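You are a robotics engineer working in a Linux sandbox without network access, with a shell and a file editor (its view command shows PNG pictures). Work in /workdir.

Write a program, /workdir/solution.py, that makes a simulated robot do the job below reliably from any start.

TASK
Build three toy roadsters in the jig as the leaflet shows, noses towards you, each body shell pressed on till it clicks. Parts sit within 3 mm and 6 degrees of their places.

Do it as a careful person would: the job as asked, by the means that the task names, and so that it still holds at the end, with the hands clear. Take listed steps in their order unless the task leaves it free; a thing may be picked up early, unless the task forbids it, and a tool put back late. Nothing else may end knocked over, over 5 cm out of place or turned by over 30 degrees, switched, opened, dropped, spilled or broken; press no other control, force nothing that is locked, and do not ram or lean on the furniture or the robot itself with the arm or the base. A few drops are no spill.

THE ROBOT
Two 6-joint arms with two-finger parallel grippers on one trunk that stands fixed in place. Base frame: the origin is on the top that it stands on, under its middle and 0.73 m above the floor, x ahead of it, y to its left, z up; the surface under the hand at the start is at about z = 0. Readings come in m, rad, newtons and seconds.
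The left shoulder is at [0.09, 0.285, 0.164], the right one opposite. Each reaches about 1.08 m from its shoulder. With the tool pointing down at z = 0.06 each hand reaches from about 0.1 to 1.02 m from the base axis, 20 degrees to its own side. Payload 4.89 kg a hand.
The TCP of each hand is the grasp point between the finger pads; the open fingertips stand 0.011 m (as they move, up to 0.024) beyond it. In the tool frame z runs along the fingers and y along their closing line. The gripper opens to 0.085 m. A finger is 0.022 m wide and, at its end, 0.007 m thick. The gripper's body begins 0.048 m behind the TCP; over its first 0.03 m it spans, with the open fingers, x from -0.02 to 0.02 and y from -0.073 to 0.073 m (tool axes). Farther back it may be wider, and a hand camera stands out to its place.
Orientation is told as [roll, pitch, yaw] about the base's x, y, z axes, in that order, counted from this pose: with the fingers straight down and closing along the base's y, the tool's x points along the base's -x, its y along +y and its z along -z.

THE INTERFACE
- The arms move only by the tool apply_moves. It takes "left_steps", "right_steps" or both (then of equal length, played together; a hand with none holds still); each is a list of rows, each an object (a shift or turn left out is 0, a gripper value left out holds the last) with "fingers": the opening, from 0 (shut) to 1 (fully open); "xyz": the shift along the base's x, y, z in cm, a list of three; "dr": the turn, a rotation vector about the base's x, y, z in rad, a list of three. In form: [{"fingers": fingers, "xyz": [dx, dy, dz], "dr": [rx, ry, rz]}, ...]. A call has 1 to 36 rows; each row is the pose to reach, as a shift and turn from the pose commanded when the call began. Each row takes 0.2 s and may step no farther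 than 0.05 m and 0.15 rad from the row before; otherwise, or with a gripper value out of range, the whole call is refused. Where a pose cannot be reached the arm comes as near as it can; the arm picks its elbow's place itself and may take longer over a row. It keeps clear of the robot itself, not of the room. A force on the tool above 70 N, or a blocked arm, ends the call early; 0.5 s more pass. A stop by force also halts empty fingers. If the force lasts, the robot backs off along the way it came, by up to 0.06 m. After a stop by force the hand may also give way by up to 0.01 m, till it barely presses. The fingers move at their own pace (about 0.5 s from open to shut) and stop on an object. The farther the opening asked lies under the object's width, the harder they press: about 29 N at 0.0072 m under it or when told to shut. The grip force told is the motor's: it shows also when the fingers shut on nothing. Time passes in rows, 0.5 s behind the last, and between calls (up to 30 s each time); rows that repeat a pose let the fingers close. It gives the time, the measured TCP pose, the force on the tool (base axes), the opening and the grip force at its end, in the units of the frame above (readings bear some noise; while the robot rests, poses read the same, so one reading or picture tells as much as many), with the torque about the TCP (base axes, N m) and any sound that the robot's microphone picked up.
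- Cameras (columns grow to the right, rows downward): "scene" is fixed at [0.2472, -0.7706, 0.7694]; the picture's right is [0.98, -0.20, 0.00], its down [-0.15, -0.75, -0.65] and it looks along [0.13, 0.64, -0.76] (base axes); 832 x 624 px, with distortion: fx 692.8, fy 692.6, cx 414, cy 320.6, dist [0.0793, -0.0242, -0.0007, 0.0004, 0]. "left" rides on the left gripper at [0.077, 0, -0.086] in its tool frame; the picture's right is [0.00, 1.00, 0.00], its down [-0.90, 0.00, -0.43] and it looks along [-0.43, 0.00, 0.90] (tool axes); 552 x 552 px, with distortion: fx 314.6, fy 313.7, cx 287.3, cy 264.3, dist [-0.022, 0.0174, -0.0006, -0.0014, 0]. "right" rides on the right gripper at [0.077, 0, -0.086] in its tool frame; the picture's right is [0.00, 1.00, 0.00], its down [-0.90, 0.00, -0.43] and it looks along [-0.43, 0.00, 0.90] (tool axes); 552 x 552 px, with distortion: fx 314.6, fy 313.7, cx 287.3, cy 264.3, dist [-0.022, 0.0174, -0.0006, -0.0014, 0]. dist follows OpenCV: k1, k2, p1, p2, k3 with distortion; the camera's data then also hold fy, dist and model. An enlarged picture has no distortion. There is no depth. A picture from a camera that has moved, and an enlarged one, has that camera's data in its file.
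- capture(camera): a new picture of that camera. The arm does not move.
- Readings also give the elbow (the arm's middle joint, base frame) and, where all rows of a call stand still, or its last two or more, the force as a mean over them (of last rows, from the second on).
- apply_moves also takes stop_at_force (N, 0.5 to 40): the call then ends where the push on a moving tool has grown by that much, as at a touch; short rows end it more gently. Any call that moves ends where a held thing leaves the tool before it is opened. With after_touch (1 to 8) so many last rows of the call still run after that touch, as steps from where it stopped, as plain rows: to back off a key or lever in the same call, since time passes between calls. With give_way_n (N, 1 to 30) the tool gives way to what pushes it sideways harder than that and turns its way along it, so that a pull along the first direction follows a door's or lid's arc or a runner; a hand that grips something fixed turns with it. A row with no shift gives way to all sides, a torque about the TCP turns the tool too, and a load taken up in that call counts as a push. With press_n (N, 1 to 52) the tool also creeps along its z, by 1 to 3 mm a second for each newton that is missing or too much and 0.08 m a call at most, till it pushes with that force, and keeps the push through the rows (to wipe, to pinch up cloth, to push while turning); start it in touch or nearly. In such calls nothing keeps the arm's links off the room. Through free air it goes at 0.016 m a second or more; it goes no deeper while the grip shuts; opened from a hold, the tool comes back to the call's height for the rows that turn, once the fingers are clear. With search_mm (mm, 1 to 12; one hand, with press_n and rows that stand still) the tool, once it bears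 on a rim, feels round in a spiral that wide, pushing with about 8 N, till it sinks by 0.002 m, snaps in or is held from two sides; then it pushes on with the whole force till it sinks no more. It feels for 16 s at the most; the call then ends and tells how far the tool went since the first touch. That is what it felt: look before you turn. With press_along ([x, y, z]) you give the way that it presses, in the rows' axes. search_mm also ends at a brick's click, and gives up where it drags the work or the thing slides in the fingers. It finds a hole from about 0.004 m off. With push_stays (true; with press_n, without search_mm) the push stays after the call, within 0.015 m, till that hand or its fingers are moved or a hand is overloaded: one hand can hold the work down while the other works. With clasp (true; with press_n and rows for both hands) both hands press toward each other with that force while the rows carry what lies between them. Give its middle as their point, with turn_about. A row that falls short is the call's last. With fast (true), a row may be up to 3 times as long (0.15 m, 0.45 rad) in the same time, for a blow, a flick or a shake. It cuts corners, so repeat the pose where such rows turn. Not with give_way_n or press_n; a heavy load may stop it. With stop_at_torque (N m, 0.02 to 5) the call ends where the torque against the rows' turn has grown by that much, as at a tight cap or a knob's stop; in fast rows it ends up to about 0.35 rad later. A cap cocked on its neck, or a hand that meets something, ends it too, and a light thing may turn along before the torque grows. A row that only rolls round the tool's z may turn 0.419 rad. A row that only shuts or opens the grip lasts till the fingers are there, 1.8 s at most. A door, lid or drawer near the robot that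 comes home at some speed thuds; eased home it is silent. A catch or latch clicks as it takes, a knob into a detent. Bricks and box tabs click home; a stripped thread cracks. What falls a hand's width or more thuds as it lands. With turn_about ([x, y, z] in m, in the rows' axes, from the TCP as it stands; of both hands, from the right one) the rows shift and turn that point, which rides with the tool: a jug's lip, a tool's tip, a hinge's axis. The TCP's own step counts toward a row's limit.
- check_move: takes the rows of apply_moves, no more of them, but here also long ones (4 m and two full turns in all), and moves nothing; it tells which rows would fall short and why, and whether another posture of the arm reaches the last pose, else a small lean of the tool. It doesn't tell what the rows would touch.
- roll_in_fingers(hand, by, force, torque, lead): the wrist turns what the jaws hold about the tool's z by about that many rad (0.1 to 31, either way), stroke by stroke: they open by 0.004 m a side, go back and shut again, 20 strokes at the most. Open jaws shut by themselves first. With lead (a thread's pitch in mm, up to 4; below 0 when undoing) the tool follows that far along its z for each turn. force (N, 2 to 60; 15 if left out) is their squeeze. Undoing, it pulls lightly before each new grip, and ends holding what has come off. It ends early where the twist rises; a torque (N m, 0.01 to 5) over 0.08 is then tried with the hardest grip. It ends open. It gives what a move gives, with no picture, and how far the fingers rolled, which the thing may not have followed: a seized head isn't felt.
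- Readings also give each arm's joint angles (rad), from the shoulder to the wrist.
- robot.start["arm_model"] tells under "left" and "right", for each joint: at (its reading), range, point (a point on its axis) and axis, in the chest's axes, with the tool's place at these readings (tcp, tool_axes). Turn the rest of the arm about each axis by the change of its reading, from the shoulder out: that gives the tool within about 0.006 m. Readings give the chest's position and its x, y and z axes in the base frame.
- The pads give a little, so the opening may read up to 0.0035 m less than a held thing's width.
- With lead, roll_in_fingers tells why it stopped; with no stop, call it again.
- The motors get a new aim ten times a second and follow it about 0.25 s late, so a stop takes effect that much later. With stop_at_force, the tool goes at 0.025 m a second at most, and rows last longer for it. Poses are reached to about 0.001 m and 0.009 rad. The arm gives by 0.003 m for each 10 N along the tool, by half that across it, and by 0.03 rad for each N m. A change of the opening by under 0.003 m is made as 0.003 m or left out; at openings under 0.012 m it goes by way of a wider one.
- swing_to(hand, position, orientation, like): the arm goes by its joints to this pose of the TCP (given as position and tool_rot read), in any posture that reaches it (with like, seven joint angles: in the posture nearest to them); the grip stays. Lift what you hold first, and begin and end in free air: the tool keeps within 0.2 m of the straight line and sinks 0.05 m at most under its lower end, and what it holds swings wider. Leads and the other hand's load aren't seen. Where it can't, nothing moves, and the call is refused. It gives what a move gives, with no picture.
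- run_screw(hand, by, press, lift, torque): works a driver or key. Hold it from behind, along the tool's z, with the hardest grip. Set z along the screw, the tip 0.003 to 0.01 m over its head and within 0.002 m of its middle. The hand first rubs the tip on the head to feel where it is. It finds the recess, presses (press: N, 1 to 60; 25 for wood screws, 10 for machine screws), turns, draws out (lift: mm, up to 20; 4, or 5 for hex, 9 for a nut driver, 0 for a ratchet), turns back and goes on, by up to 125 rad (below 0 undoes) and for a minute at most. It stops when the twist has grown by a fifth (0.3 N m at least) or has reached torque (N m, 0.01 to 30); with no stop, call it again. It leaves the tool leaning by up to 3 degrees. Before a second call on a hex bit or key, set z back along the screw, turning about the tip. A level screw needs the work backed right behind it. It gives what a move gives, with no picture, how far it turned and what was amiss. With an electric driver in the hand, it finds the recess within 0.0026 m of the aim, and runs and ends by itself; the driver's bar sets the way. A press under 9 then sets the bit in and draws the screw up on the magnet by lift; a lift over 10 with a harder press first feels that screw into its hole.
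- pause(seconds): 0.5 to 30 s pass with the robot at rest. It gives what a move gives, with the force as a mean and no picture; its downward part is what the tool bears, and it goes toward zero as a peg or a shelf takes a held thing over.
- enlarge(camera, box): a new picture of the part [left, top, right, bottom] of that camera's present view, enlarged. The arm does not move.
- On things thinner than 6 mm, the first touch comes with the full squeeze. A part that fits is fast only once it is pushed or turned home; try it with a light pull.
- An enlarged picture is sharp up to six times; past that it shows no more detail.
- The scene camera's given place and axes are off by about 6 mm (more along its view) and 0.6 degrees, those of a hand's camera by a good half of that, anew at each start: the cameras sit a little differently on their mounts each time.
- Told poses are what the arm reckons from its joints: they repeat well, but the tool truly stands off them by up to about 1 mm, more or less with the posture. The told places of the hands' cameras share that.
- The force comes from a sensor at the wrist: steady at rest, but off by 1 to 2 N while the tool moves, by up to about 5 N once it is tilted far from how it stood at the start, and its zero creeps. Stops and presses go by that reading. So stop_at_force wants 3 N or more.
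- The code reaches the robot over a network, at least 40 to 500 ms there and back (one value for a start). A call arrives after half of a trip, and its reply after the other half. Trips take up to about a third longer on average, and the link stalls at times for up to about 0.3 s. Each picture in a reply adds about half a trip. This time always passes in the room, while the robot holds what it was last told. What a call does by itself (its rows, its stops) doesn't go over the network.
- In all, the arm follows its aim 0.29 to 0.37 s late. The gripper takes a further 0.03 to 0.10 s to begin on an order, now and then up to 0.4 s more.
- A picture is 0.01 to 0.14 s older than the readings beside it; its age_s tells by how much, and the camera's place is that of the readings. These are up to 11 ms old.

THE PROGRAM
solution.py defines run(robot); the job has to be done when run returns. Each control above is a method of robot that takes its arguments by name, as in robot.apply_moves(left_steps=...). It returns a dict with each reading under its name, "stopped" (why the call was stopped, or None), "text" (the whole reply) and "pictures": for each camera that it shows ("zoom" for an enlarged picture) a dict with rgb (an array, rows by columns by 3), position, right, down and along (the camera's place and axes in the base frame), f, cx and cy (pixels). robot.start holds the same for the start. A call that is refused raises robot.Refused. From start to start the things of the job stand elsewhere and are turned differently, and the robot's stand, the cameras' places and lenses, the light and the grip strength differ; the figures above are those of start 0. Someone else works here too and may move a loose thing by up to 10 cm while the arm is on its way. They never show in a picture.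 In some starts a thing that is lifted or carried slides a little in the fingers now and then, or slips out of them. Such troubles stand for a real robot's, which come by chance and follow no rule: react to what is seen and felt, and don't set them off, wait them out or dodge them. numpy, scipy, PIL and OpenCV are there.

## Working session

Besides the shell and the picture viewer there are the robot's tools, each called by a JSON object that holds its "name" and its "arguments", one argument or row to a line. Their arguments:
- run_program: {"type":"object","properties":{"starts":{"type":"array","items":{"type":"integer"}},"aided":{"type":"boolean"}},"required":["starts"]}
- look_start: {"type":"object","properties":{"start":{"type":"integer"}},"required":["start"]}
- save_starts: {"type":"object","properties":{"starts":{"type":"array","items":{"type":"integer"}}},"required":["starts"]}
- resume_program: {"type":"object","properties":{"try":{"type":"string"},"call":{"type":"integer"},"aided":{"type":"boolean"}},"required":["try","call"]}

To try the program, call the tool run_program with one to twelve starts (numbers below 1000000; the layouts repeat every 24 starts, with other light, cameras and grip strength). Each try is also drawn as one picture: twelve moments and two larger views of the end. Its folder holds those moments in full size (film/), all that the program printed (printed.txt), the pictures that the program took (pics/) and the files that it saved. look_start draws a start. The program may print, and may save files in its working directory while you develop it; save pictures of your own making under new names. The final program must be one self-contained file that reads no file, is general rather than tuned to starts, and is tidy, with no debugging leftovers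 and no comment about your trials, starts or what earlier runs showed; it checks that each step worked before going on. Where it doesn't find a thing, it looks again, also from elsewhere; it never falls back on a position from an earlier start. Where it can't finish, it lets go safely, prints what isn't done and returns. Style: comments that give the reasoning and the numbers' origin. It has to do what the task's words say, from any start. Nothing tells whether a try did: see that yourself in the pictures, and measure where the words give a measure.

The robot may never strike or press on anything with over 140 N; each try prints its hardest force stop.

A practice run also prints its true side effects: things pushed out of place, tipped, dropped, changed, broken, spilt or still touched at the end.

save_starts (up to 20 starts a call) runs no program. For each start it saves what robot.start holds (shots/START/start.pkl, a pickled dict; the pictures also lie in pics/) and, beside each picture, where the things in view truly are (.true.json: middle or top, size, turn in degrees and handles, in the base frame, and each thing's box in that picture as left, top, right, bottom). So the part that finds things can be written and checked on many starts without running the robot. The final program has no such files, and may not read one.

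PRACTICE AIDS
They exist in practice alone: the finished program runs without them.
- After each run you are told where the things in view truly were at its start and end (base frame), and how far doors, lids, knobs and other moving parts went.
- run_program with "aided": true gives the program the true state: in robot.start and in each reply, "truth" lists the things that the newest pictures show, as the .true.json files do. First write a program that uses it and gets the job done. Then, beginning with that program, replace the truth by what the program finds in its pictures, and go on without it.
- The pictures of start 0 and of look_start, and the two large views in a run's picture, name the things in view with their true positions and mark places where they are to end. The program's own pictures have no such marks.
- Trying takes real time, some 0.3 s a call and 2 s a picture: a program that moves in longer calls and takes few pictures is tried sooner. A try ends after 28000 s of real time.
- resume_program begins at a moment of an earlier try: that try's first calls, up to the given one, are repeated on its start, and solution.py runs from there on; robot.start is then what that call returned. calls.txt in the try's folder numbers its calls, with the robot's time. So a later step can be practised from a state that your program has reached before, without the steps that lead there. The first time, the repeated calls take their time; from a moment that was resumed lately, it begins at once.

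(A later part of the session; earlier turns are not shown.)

View /workdir/runs/038_start134/film.png

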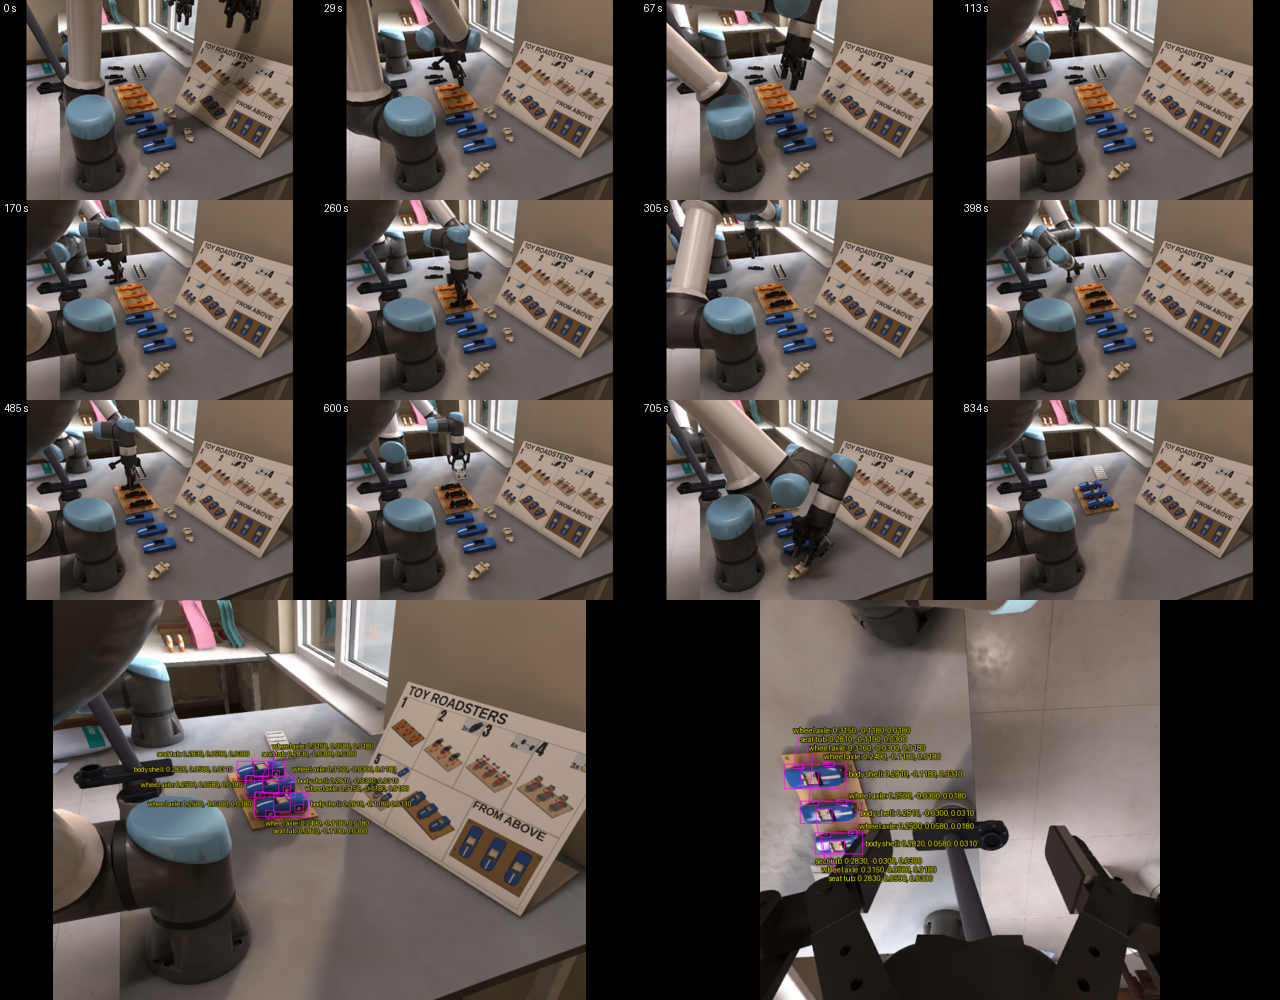

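{"name": "run_program", "arguments": {
  "starts": [136,137,138,139,140,141,142,143,144,145,146,147]
}}

```text
start 136: the program ran to its end; ended at 620 s after 306 calls; force stops 0; side effects: none; picture: runs/039_start136/film.png
truly, at the start (base frame, m): roadster chassis middle [0.209, 0.152, 0.007], turned -74.0 degrees; wheel axle middle [0.391, 0.333, 0.013], turned -10.0 degrees; wheel axle middle [0.386, 0.302, 0.013], turned -10.0 degrees; seat tub middle [0.37, -0.241, 0.013], turned -3.0 degrees; roadster chassis middle [0.239, 0.22, 0.007], turned -89.0 degrees; wheel axle middle [0.381, 0.27, 0.013], turned -10.0 degrees; wheel axle middle [0.375, 0.239, 0.013], turned -10.0 degrees; seat tub middle [0.359, -0.339, 0.013], turned -5.0 degrees; roadster chassis middle [0.152, 0.324, 0.007], turned -90.0 degrees; wheel axle middle [0.37, 0.207, 0.013], turned -10.0 degrees; wheel axle middle [0.365, 0.176, 0.013], turned -10.0 degrees; seat tub middle [0.332, -0.48, 0.013], turned -64.0 degrees; body shell middle [0.27, -0.212, 0.015], turned -87.0 degrees; body shell middle [0.247, -0.296, 0.015], turned -89.0 degrees; body shell middle [0.189, -0.39, 0.015], turned -92.0 degrees; roadster leaflet middle [0.547, -0.337, 0.133], turned -94.0 degrees
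truly, at the end (base frame, m): roadster chassis middle [0.281, -0.118, 0.021], turned -90.0 degrees; wheel axle middle [0.315, -0.118, 0.018], turned -90.0 degrees; wheel axle middle [0.249, -0.118, 0.018], turned -91.0 degrees; seat tub middle [0.282, -0.031, 0.03], turned -90.0 degrees; roadster chassis middle [0.281, -0.031, 0.021], turned -90.0 degrees; wheel axle middle [0.315, -0.031, 0.018], turned -90.0 degrees; wheel axle middle [0.249, -0.03, 0.018], turned -90.0 degrees; seat tub middle [0.282, -0.118, 0.03], turned -90.0 degrees; wheel axle middle [0.315, 0.058, 0.018], turned -90.0 degrees; wheel axle middle [0.249, 0.058, 0.018], turned -91.0 degrees; seat tub middle [0.282, 0.058, 0.03], turned -91.0 degrees; body shell middle [0.281, -0.118, 0.031], turned -90.0 degrees; body shell middle [0.281, -0.031, 0.031], turned -90.0 degrees; body shell middle [0.281, 0.058, 0.031], turned -90.0 degrees
Three roadsters stand in the jig.

start 137: the program ran to its end; ended at 650 s after 323 calls; force stops 0; side effects: none; picture: runs/039_start137/film.png
truly, at the start (base frame, m): roadster chassis middle [0.258, 0.264, 0.007], turned -74.0 degrees; wheel axle middle [0.437, 0.393, 0.013], turned -27.0 degrees; wheel axle middle [0.423, 0.364, 0.013], turned -27.0 degrees; seat tub middle [0.37, -0.139, 0.013], turned 8.0 degrees; roadster chassis middle [0.13, 0.28, 0.007], turned -87.0 degrees; wheel axle middle [0.408, 0.336, 0.013], turned -27.0 degrees; wheel axle middle [0.393, 0.307, 0.013], turned -27.0 degrees; seat tub middle [0.365, -0.249, 0.013], turned 5.0 degrees; roadster chassis middle [0.248, 0.426, 0.007], turned -57.0 degrees; wheel axle middle [0.379, 0.279, 0.013], turned -27.0 degrees; wheel axle middle [0.364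, 0.25, 0.013], turned -27.0 degrees; seat tub middle [0.128, -0.289, 0.013], turned -97.0 degrees; body shell middle [0.225, -0.122, 0.015], turned -95.0 degrees; body shell middle [0.248, -0.208, 0.015], turned -97.0 degrees; body shell middle [0.243, -0.289, 0.015], turned -94.0 degrees; roadster leaflet middle [0.56, -0.242, 0.133], turned -73.0 degrees
truly, at the end (base frame, m): wheel axle middle [0.315, 0.071, 0.018], turned -89.0 degrees; wheel axle middle [0.315, -0.018, 0.018], turned -90.0 degrees; seat tub middle [0.282, 0.071, 0.03], turned -91.0 degrees; wheel axle middle [0.25, -0.018, 0.018], turned -90.0 degrees; wheel axle middle [0.249, 0.07, 0.018], turned -90.0 degrees; seat tub middle [0.282, -0.018, 0.03], turned -90.0 degrees; roadster chassis middle [0.281, 0.07, 0.021], turned -90.0 degrees; wheel axle middle [0.25, 0.158, 0.018], turned -90.0 degrees; wheel axle middle [0.315, 0.158, 0.018], turned -90.0 degrees; seat tub middle [0.283, 0.158, 0.03], turned -90.0 degrees; body shell middle [0.281, 0.07, 0.031], turned -90.0 degrees; body shell middle [0.281, -0.018, 0.031], turned -90.0 degrees; body shell middle [0.282, 0.158, 0.031], turned -90.0 degrees
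Trying again: the wheel axle slipped out of the fingers.
Three roadsters stand in the jig.

start 138: the program ran to its end; ended at 637 s after 296 calls; force stops 0; side effects: none; picture: runs/039_start138/film.png
truly, at the start (base frame, m): roadster chassis middle [0.179, 0.135, 0.007], turned -63.0 degrees; wheel axle middle [0.364, 0.324, 0.013], turned 11.0 degrees; wheel axle middle [0.37, 0.293, 0.013], turned 11.0 degrees; seat tub middle [0.389, -0.156, 0.013], turned -24.0 degrees; roadster chassis middle [0.256, 0.244, 0.007], turned -87.0 degrees; wheel axle middle [0.376, 0.261, 0.013], turned 11.0 degrees; wheel axle middle [0.382, 0.23, 0.013], turned 11.0 degrees; seat tub middle [0.374, -0.353, 0.013], turned -24.0 degrees; roadster chassis middle [0.214, 0.309, 0.007], turned -86.0 degrees; wheel axle middle [0.388, 0.198, 0.013], turned 11.0 degrees; wheel axle middle [0.394, 0.167, 0.013], turned 11.0 degrees; seat tub middle [0.325, -0.48, 0.013], turned -106.0 degrees; body shell middle [0.144, -0.187, 0.015], turned -106.0 degrees; body shell middle [0.269, -0.272, 0.015], turned -85.0 degrees; body shell middle [0.256, -0.35, 0.015], turned -77.0 degrees; roadster leaflet middle [0.558, -0.283, 0.133], turned -91.0 degrees
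truly, at the end (base frame, m): wheel axle middle [0.25, -0.118, 0.018], turned -90.0 degrees; wheel axle middle [0.25, -0.031, 0.018], turned -90.0 degrees; seat tub middle [0.283, -0.031, 0.03], turned -91.0 degrees; roadster chassis middle [0.281, -0.03, 0.021], turned -90.0 degrees; wheel axle middle [0.315, -0.118, 0.018], turned -90.0 degrees; wheel axle middle [0.316, -0.031, 0.018], turned -90.0 degrees; seat tub middle [0.282, -0.118, 0.03], turned -90.0 degrees; roadster chassis middle [0.281, 0.058, 0.021], turned -90.0 degrees; wheel axle middle [0.315, 0.058, 0.018], turned -90.0 degrees; wheel axle middle [0.249, 0.057, 0.018], turned -90.0 degrees; seat tub middle [0.282, 0.057, 0.03], turned -90.0 degrees; body shell middle [0.281, -0.03, 0.031], turned -90.0 degrees; body shell middle [0.281, -0.118, 0.031], turned -90.0 degrees; body shell middle [0.281, 0.058, 0.031], turned -90.0 degrees
Three roadsters stand in the jig.

start 139: the program ran to its end; ended at 605 s after 298 calls; force stops 0; side effects: none; picture: runs/039_start139/film.png
truly, at the start (base frame, m): roadster chassis middle [0.188, 0.196, 0.007], turned -84.0 degrees; wheel axle middle [0.484, 0.342, 0.013], turned -26.0 degrees; wheel axle middle [0.47, 0.313, 0.013], turned -26.0 degrees; seat tub middle [0.292, -0.174, 0.013], turned -13.0 degrees; roadster chassis middle [0.141, 0.278, 0.007], turned -93.0 degrees; wheel axle middle [0.456, 0.284, 0.013], turned -26.0 degrees; wheel axle middle [0.442, 0.255, 0.013], turned -26.0 degrees; seat tub middle [0.337, -0.357, 0.013], turned 18.0 degrees; roadster chassis middle [0.211, 0.379, 0.007], turned -74.0 degrees; wheel axle middle [0.428, 0.227, 0.013], turned -26.0 degrees; wheel axle middle [0.414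, 0.198, 0.013], turned -26.0 degrees; seat tub middle [0.25, -0.423, 0.013], turned -110.0 degrees; body shell middle [0.141, -0.174, 0.015], turned -78.0 degrees; body shell middle [0.267, -0.259, 0.015], turned -89.0 degrees; body shell middle [0.213, -0.341, 0.015], turned -99.0 degrees; roadster leaflet middle [0.538, -0.255, 0.133], turned -102.0 degrees
truly, at the end (base frame, m): wheel axle middle [0.25, 0.107, 0.018], turned -90.0 degrees; wheel axle middle [0.316, -0.069, 0.018], turned -90.0 degrees; seat tub middle [0.283, 0.02, 0.03], turned -90.0 degrees; roadster chassis middle [0.281, 0.108, 0.021], turned -90.0 degrees; wheel axle middle [0.25, 0.019, 0.018], turned -90.0 degrees; wheel axle middle [0.25, -0.069, 0.018], turned -90.0 degrees; seat tub middle [0.282, -0.069, 0.03], turned -90.0 degrees; roadster chassis middle [0.281, 0.02, 0.021], turned -90.0 degrees; wheel axle middle [0.316, 0.019, 0.018], turned -90.0 degrees; wheel axle middle [0.316, 0.107, 0.018], turned -90.0 degrees; seat tub middle [0.283, 0.107, 0.03], turned -90.0 degrees; body shell middle [0.281, -0.068, 0.031], turned -90.0 degrees; body shell middle [0.281, 0.02, 0.031], turned -90.0 degrees; body shell middle [0.281, 0.108, 0.031], turned -90.0 degrees
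Three roadsters stand in the jig.

start 140: the program ran to its end; ended at 801 s after 351 calls; force stops 0; side effects: none; picture: runs/039_start140/film.png
truly, at the start (base frame, m): wheel axle middle [0.447, 0.33, 0.013], turned 17.0 degrees; wheel axle middle [0.456, 0.299, 0.013], turned 17.0 degrees; seat tub middle [0.375, -0.112, 0.013], turned -22.0 degrees; roadster chassis middle [0.301, 0.329, 0.007], turned -67.0 degrees; wheel axle middle [0.465, 0.269, 0.013], turned 17.0 degrees; wheel axle middle [0.475, 0.238, 0.013], turned 17.0 degrees; seat tub middle [0.36, -0.273, 0.013], turned 15.0 degrees; roadster chassis middle [0.272, 0.436, 0.007], turned -113.0 degrees; wheel axle middle [0.484, 0.207, 0.013], turned 17.0 degrees; wheel axle middle [0.493, 0.177, 0.013], turned 17.0 degrees; seat tub middle [0.118, -0.301, 0.013], turned -123.0 degrees; body shell middle [0.234, -0.112, 0.015], turned -92.0 degrees; body shell middle [0.231, -0.203, 0.015], turned -87.0 degrees; body shell middle [0.233, -0.279, 0.015], turned -92.0 degrees; roadster leaflet middle [0.539, -0.282, 0.133], turned -83.0 degrees; axle rack middle [0.47, 0.254, 0.004], turned -73.0 degrees
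truly, at the end (base frame, m): roadster chassis middle [0.281, 0.07, 0.021], turned -90.0 degrees; wheel axle middle [0.315, -0.017, 0.018], turned -90.0 degrees; wheel axle middle [0.249, -0.018, 0.018], turned -90.0 degrees; seat tub middle [0.283, 0.071, 0.03], turned -90.0 degrees; roadster chassis middle [0.281, -0.018, 0.021], turned -90.0 degrees; wheel axle middle [0.316, 0.07, 0.018], turned -90.0 degrees; wheel axle middle [0.25, 0.07, 0.018], turned -89.0 degrees; seat tub middle [0.283, -0.017, 0.03], turned -90.0 degrees; wheel axle middle [0.316, 0.158, 0.018], turned -90.0 degrees; wheel axle middle [0.25, 0.158, 0.018], turned 91.0 degrees; seat tub middle [0.283, 0.158, 0.03], turned -90.0 degrees; body shell middle [0.281, -0.018, 0.031], turned -90.0 degrees; body shell middle [0.281, 0.07, 0.031], turned -90.0 degrees; body shell middle [0.281, 0.158, 0.031], turned -90.0 degrees
Trying again: the wheel axle slipped out of the fingers.
Three roadsters stand in the jig.

start 141: the program ran to its end; ended at 717 s after 320 calls; force stops 0; side effects: none; picture: runs/039_start141/film.png
truly, at the start (base frame, m): roadster chassis middle [0.19, 0.18, 0.007], turned -89.0 degrees; wheel axle middle [0.444, 0.355, 0.013], turned -29.0 degrees; wheel axle middle [0.428, 0.327, 0.013], turned -29.0 degrees; seat tub middle [0.363, -0.261, 0.013], turned 1.0 degrees; roadster chassis middle [0.257, 0.246, 0.007], turned -96.0 degrees; wheel axle middle [0.413, 0.299, 0.013], turned -29.0 degrees; wheel axle middle [0.397, 0.271, 0.013], turned -29.0 degrees; seat tub middle [0.369, -0.377, 0.013], turned 2.0 degrees; roadster chassis middle [0.193, 0.329, 0.007], turned -75.0 degrees; wheel axle middle [0.382, 0.243, 0.013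], turned -29.0 degrees; wheel axle middle [0.366, 0.215, 0.013], turned -29.0 degrees; seat tub middle [0.333, -0.459, 0.013], turned -88.0 degrees; body shell middle [0.15, -0.215, 0.015], turned -88.0 degrees; body shell middle [0.245, -0.291, 0.015], turned -101.0 degrees; body shell middle [0.241, -0.384, 0.015], turned -103.0 degrees; axle rack middle [0.405, 0.285, 0.004], turned -119.0 degrees
truly, at the end (base frame, m): roadster chassis middle [0.281, -0.031, 0.021], turned -90.0 degrees; wheel axle middle [0.25, -0.031, 0.018], turned -90.0 degrees; wheel axle middle [0.315, 0.058, 0.018], turned -90.0 degrees; seat tub middle [0.282, -0.03, 0.03], turned -90.0 degrees; roadster chassis middle [0.281, -0.119, 0.021], turned -90.0 degrees; wheel axle middle [0.249, 0.058, 0.018], turned -90.0 degrees; wheel axle middle [0.316, -0.119, 0.018], turned -90.0 degrees; seat tub middle [0.283, -0.118, 0.03], turned -90.0 degrees; wheel axle middle [0.25, -0.119, 0.018], turned -89.0 degrees; wheel axle middle [0.316, -0.031, 0.018], turned -90.0 degrees; seat tub middle [0.282, 0.058, 0.03], turned -89.0 degrees; body shell middle [0.281, -0.031, 0.031], turned -90.0 degrees; body shell middle [0.281, -0.119, 0.031], turned -89.0 degrees; body shell middle [0.281, 0.058, 0.031], turned -90.0 degrees
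Trying again: the fingers did not get hold of the chassis as planned.
Three roadsters stand in the jig.

start 142: the program ran to its end; ended at 740 s after 319 calls; force stops 0; side effects: none; picture: runs/039_start142/film.png
truly, at the start (base frame, m): roadster chassis middle [0.146, 0.206, 0.007], turned -98.0 degrees; wheel axle middle [0.423, 0.375, 0.013], turned -4.0 degrees; wheel axle middle [0.42, 0.343, 0.013], turned -4.0 degrees; seat tub middle [0.395, -0.141, 0.013], turned -32.0 degrees; roadster chassis middle [0.293, 0.209, 0.007], turned -107.0 degrees; wheel axle middle [0.418, 0.311, 0.013], turned -4.0 degrees; wheel axle middle [0.415, 0.279, 0.013], turned -4.0 degrees; seat tub middle [0.409, -0.306, 0.013], turned -26.0 degrees; roadster chassis middle [0.201, 0.37, 0.007], turned -121.0 degrees; wheel axle middle [0.413, 0.247, 0.013], turned -4.0 degrees; wheel axle middle [0.41, 0.215, 0.013], turned -4.0 degrees; seat tub middle [0.362, -0.424, 0.013], turned -112.0 degrees; body shell middle [0.248, -0.173, 0.015], turned -104.0 degrees; body shell middle [0.258, -0.253, 0.015], turned -94.0 degrees; body shell middle [0.242, -0.325, 0.015], turned -90.0 degrees; roadster leaflet middle [0.587, -0.257, 0.133], turned -90.0 degrees
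truly, at the end (base frame, m): roadster chassis middle [0.281, 0.02, 0.021], turned -90.0 degrees; wheel axle middle [0.316, 0.02, 0.018], turned -90.0 degrees; wheel axle middle [0.316, 0.107, 0.018], turned -90.0 degrees; seat tub middle [0.282, 0.108, 0.03], turned -91.0 degrees; roadster chassis middle [0.281, -0.068, 0.021], turned -90.0 degrees; wheel axle middle [0.25, 0.108, 0.018], turned -90.0 degrees; wheel axle middle [0.316, -0.068, 0.018], turned -90.0 degrees; seat tub middle [0.282, -0.067, 0.03], turned -90.0 degrees; wheel axle middle [0.249, -0.068, 0.018], turned -91.0 degrees; wheel axle middle [0.25, 0.021, 0.018], turned -90.0 degrees; seat tub middle [0.283, 0.021, 0.03], turned -90.0 degrees; body shell middle [0.281, -0.068, 0.031], turned -90.0 degrees; body shell middle [0.281, 0.02, 0.031], turned -90.0 degrees; body shell middle [0.282, 0.108, 0.031], turned -90.0 degrees
Trying again: the chassis slipped out of the fingers.
Three roadsters stand in the jig.

start 143: the program ran to its end; ended at 603 s after 306 calls; force stops 0; side effects: none; picture: runs/039_start143/film.png
truly, at the start (base frame, m): roadster chassis middle [0.126, 0.138, 0.007], turned -47.0 degrees; wheel axle middle [0.416, 0.34, 0.013], turned -19.0 degrees; wheel axle middle [0.405, 0.31, 0.013], turned -19.0 degrees; seat tub middle [0.372, -0.227, 0.013], turned -12.0 degrees; roadster chassis middle [0.177, 0.233, 0.007], turned -94.0 degrees; wheel axle middle [0.394, 0.28, 0.013], turned -19.0 degrees; wheel axle middle [0.384, 0.25, 0.013], turned -19.0 degrees; seat tub middle [0.351, -0.371, 0.013], turned -13.0 degrees; roadster chassis middle [0.18, 0.331, 0.007], turned -90.0 degrees; wheel axle middle [0.373, 0.22, 0.013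], turned -19.0 degrees; wheel axle middle [0.363, 0.189, 0.013], turned -19.0 degrees; seat tub middle [0.288, -0.473, 0.013], turned -77.0 degrees; body shell middle [0.246, -0.211, 0.015], turned -86.0 degrees; body shell middle [0.236, -0.287, 0.015], turned -88.0 degrees; body shell middle [0.21, -0.382, 0.015], turned -100.0 degrees; roadster leaflet middle [0.526, -0.379, 0.133], turned -95.0 degrees
truly, at the end (base frame, m): roadster chassis middle [0.281, -0.118, 0.021], turned -90.0 degrees; wheel axle middle [0.249, -0.118, 0.018], turned -90.0 degrees; wheel axle middle [0.315, -0.118, 0.018], turned -90.0 degrees; seat tub middle [0.282, -0.03, 0.03], turned -90.0 degrees; roadster chassis middle [0.281, -0.031, 0.021], turned -90.0 degrees; wheel axle middle [0.315, -0.03, 0.018], turned -90.0 degrees; wheel axle middle [0.249, -0.031, 0.018], turned -90.0 degrees; seat tub middle [0.282, -0.117, 0.03], turned -90.0 degrees; roadster chassis middle [0.281, 0.058, 0.021], turned -90.0 degrees; wheel axle middle [0.316, 0.058, 0.018], turned -90.0 degrees; wheel axle middle [0.249, 0.058, 0.018], turned -90.0 degrees; seat tub middle [0.283, 0.057, 0.03], turned -90.0 degrees; body shell middle [0.281, -0.118, 0.031], turned -90.0 degrees; body shell middle [0.281, -0.031, 0.031], turned -90.0 degrees; body shell middle [0.281, 0.058, 0.031], turned -90.0 degrees
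Three roadsters stand in the jig.

start 144: the program ran to its end; ended at 699 s after 324 calls; force stops 0; side effects: none; picture: runs/039_start144/film.png
truly, at the start (base frame, m): roadster chassis middle [0.318, 0.225, 0.007], turned -92.0 degrees; wheel axle middle [0.426, 0.284, 0.013], turned 34.0 degrees; wheel axle middle [0.444, 0.258, 0.013], turned 34.0 degrees; seat tub middle [0.383, -0.17, 0.013], turned -14.0 degrees; roadster chassis middle [0.15, 0.216, 0.007], turned -103.0 degrees; wheel axle middle [0.463, 0.232, 0.013], turned 34.0 degrees; wheel axle middle [0.481, 0.205, 0.013], turned 34.0 degrees; seat tub middle [0.321, -0.335, 0.013], turned -1.0 degrees; roadster chassis middle [0.259, 0.393, 0.007], turned -98.0 degrees; wheel axle middle [0.499, 0.179, 0.013], turned 34.0 degrees; wheel axle middle [0.517, 0.153, 0.013], turned 34.0 degrees; seat tub middle [0.196, -0.437, 0.013], turned -108.0 degrees; body shell middle [0.238, -0.169, 0.015], turned -107.0 degrees; body shell middle [0.258, -0.253, 0.015], turned -94.0 degrees; body shell middle [0.2, -0.345, 0.015], turned -93.0 degrees; roadster leaflet middle [0.57, -0.293, 0.133], turned -76.0 degrees
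truly, at the end (base frame, m): roadster chassis middle [0.281, -0.068, 0.021], turned -90.0 degrees; wheel axle middle [0.316, -0.068, 0.018], turned -90.0 degrees; wheel axle middle [0.249, -0.067, 0.018], turned -90.0 degrees; seat tub middle [0.282, 0.02, 0.03], turned -90.0 degrees; roadster chassis middle [0.281, 0.02, 0.021], turned -90.0 degrees; wheel axle middle [0.316, 0.02, 0.018], turned -90.0 degrees; wheel axle middle [0.316, 0.108, 0.018], turned -91.0 degrees; seat tub middle [0.282, -0.067, 0.03], turned -90.0 degrees; roadster chassis middle [0.281, 0.108, 0.021], turned -90.0 degrees; wheel axle middle [0.25, 0.108, 0.018], turned -90.0 degrees; wheel axle middle [0.25, 0.02, 0.018], turned -90.0 degrees; seat tub middle [0.283, 0.108, 0.03], turned -90.0 degrees; body shell middle [0.281, -0.068, 0.031], turned -90.0 degrees; body shell middle [0.281, 0.02, 0.031], turned -90.0 degrees; body shell middle [0.281, 0.108, 0.031], turned -90.0 degrees
Trying again: the fingers did not get hold of the chassis as planned.
Three roadsters stand in the jig.

start 145: the simulator could not run this start; take another

start 146: the program ran to its end; ended at 726 s after 298 calls; force stops 0; side effects: none; picture: runs/039_start146/film.png
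truly, at the start (base frame, m): roadster chassis middle [0.155, 0.148, 0.007], turned -58.0 degrees; wheel axle middle [0.493, 0.326, 0.013], turned -24.0 degrees; wheel axle middle [0.48, 0.297, 0.013], turned -24.0 degrees; seat tub middle [0.355, -0.232, 0.013], turned -9.0 degrees; roadster chassis middle [0.292, 0.188, 0.007], turned -109.0 degrees; wheel axle middle [0.467, 0.267, 0.013], turned -24.0 degrees; wheel axle middle [0.454, 0.238, 0.013], turned -24.0 degrees; seat tub middle [0.354, -0.406, 0.013], turned 18.0 degrees; roadster chassis middle [0.248, 0.329, 0.007], turned -59.0 degrees; wheel axle middle [0.441, 0.209, 0.013], turned -24.0 degrees; wheel axle middle [0.429, 0.18, 0.013], turned -24.0 degrees; seat tub middle [0.279, -0.493, 0.013], turned -78.0 degrees; body shell middle [0.234, -0.209, 0.015], turned -89.0 degrees; body shell middle [0.257, -0.294, 0.015], turned -111.0 degrees; body shell middle [0.241, -0.389, 0.015], turned -94.0 degrees; roadster leaflet middle [0.518, -0.377, 0.133], turned -83.0 degrees
truly, at the end (base frame, m): wheel axle middle [0.25, -0.031, 0.018], turned -90.0 degrees; wheel axle middle [0.25, -0.118, 0.018], turned -90.0 degrees; seat tub middle [0.282, 0.057, 0.03], turned -90.0 degrees; roadster chassis middle [0.281, -0.031, 0.021], turned -90.0 degrees; wheel axle middle [0.316, -0.031, 0.018], turned -90.0 degrees; wheel axle middle [0.316, -0.118, 0.018], turned -90.0 degrees; seat tub middle [0.282, -0.118, 0.03], turned -90.0 degrees; wheel axle middle [0.316, 0.058, 0.018], turned -90.0 degrees; wheel axle middle [0.25, 0.057, 0.018], turned -89.0 degrees; seat tub middle [0.283, -0.031, 0.03], turned -90.0 degrees; body shell middle [0.281, -0.118, 0.031], turned -90.0 degrees; body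 shell middle [0.281, -0.031, 0.031], turned -90.0 degrees; body shell middle [0.282, 0.057, 0.031], turned -90.0 degrees
Three roadsters stand in the jig.

start 147: the program ran to its end; ended at 714 s after 338 calls; force stops 0; side effects: none; picture: runs/039_start147/film.png
truly, at the start (base frame, m): roadster chassis middle [0.189, 0.205, 0.007], turned -83.0 degrees; wheel axle middle [0.466, 0.355, 0.013], turned 1.0 degrees; wheel axle middle [0.467, 0.323, 0.013], turned 1.0 degrees; seat tub middle [0.367, -0.194, 0.013], turned 3.0 degrees; roadster chassis middle [0.352, 0.2, 0.007], turned -96.0 degrees; wheel axle middle [0.467, 0.291, 0.013], turned 1.0 degrees; wheel axle middle [0.468, 0.259, 0.013], turned 1.0 degrees; seat tub middle [0.338, -0.355, 0.013], turned -10.0 degrees; roadster chassis middle [0.351, 0.281, 0.007], turned -68.0 degrees; wheel axle middle [0.469, 0.227, 0.013], turned 1.0 degrees; wheel axle middle [0.47, 0.195, 0.013], turned 1.0 degrees; seat tub middle [0.28, -0.445, 0.013], turned -114.0 degrees; body shell middle [0.255, -0.18, 0.015], turned -93.0 degrees; body shell middle [0.249, -0.25, 0.015], turned -85.0 degrees; body shell middle [0.235, -0.328, 0.015], turned -85.0 degrees; roadster leaflet middle [0.549, -0.331, 0.133], turned -103.0 degrees
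truly, at the end (base frame, m): wheel axle middle [0.315, -0.068, 0.018], turned -90.0 degrees; wheel axle middle [0.249, -0.069, 0.018], turned -90.0 degrees; seat tub middle [0.282, 0.021, 0.03], turned -90.0 degrees; roadster chassis middle [0.281, 0.02, 0.021], turned -90.0 degrees; wheel axle middle [0.315, 0.02, 0.018], turned -90.0 degrees; wheel axle middle [0.25, 0.107, 0.018], turned -90.0 degrees; seat tub middle [0.282, -0.068, 0.03], turned -90.0 degrees; wheel axle middle [0.249, 0.021, 0.018], turned -90.0 degrees; wheel axle middle [0.315, 0.107, 0.018], turned -90.0 degrees; seat tub middle [0.282, 0.108, 0.03], turned -90.0 degrees; body shell middle [0.281, -0.068, 0.031], turned -90.0 degrees; body shell middle [0.281, 0.02, 0.031], turned -90.0 degrees; body shell middle [0.281, 0.108, 0.031], turned -90.0 degrees
Trying again: there is no way to the jig with the seat tub.
Three roadsters stand in the jig.
```

```bash
cd /workdir; ls -la runs/039_start145 2>&1 | head; tail -3 runs/039_start145/calls.txt runs/039_start145/printed.txt 2>&1; cmp solution.py w/final_candidate_3.py && echo same
```

```text
ls: cannot access 'runs/039_start145': No such file or directory
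tail: option used in invalid context -- 3
same
```

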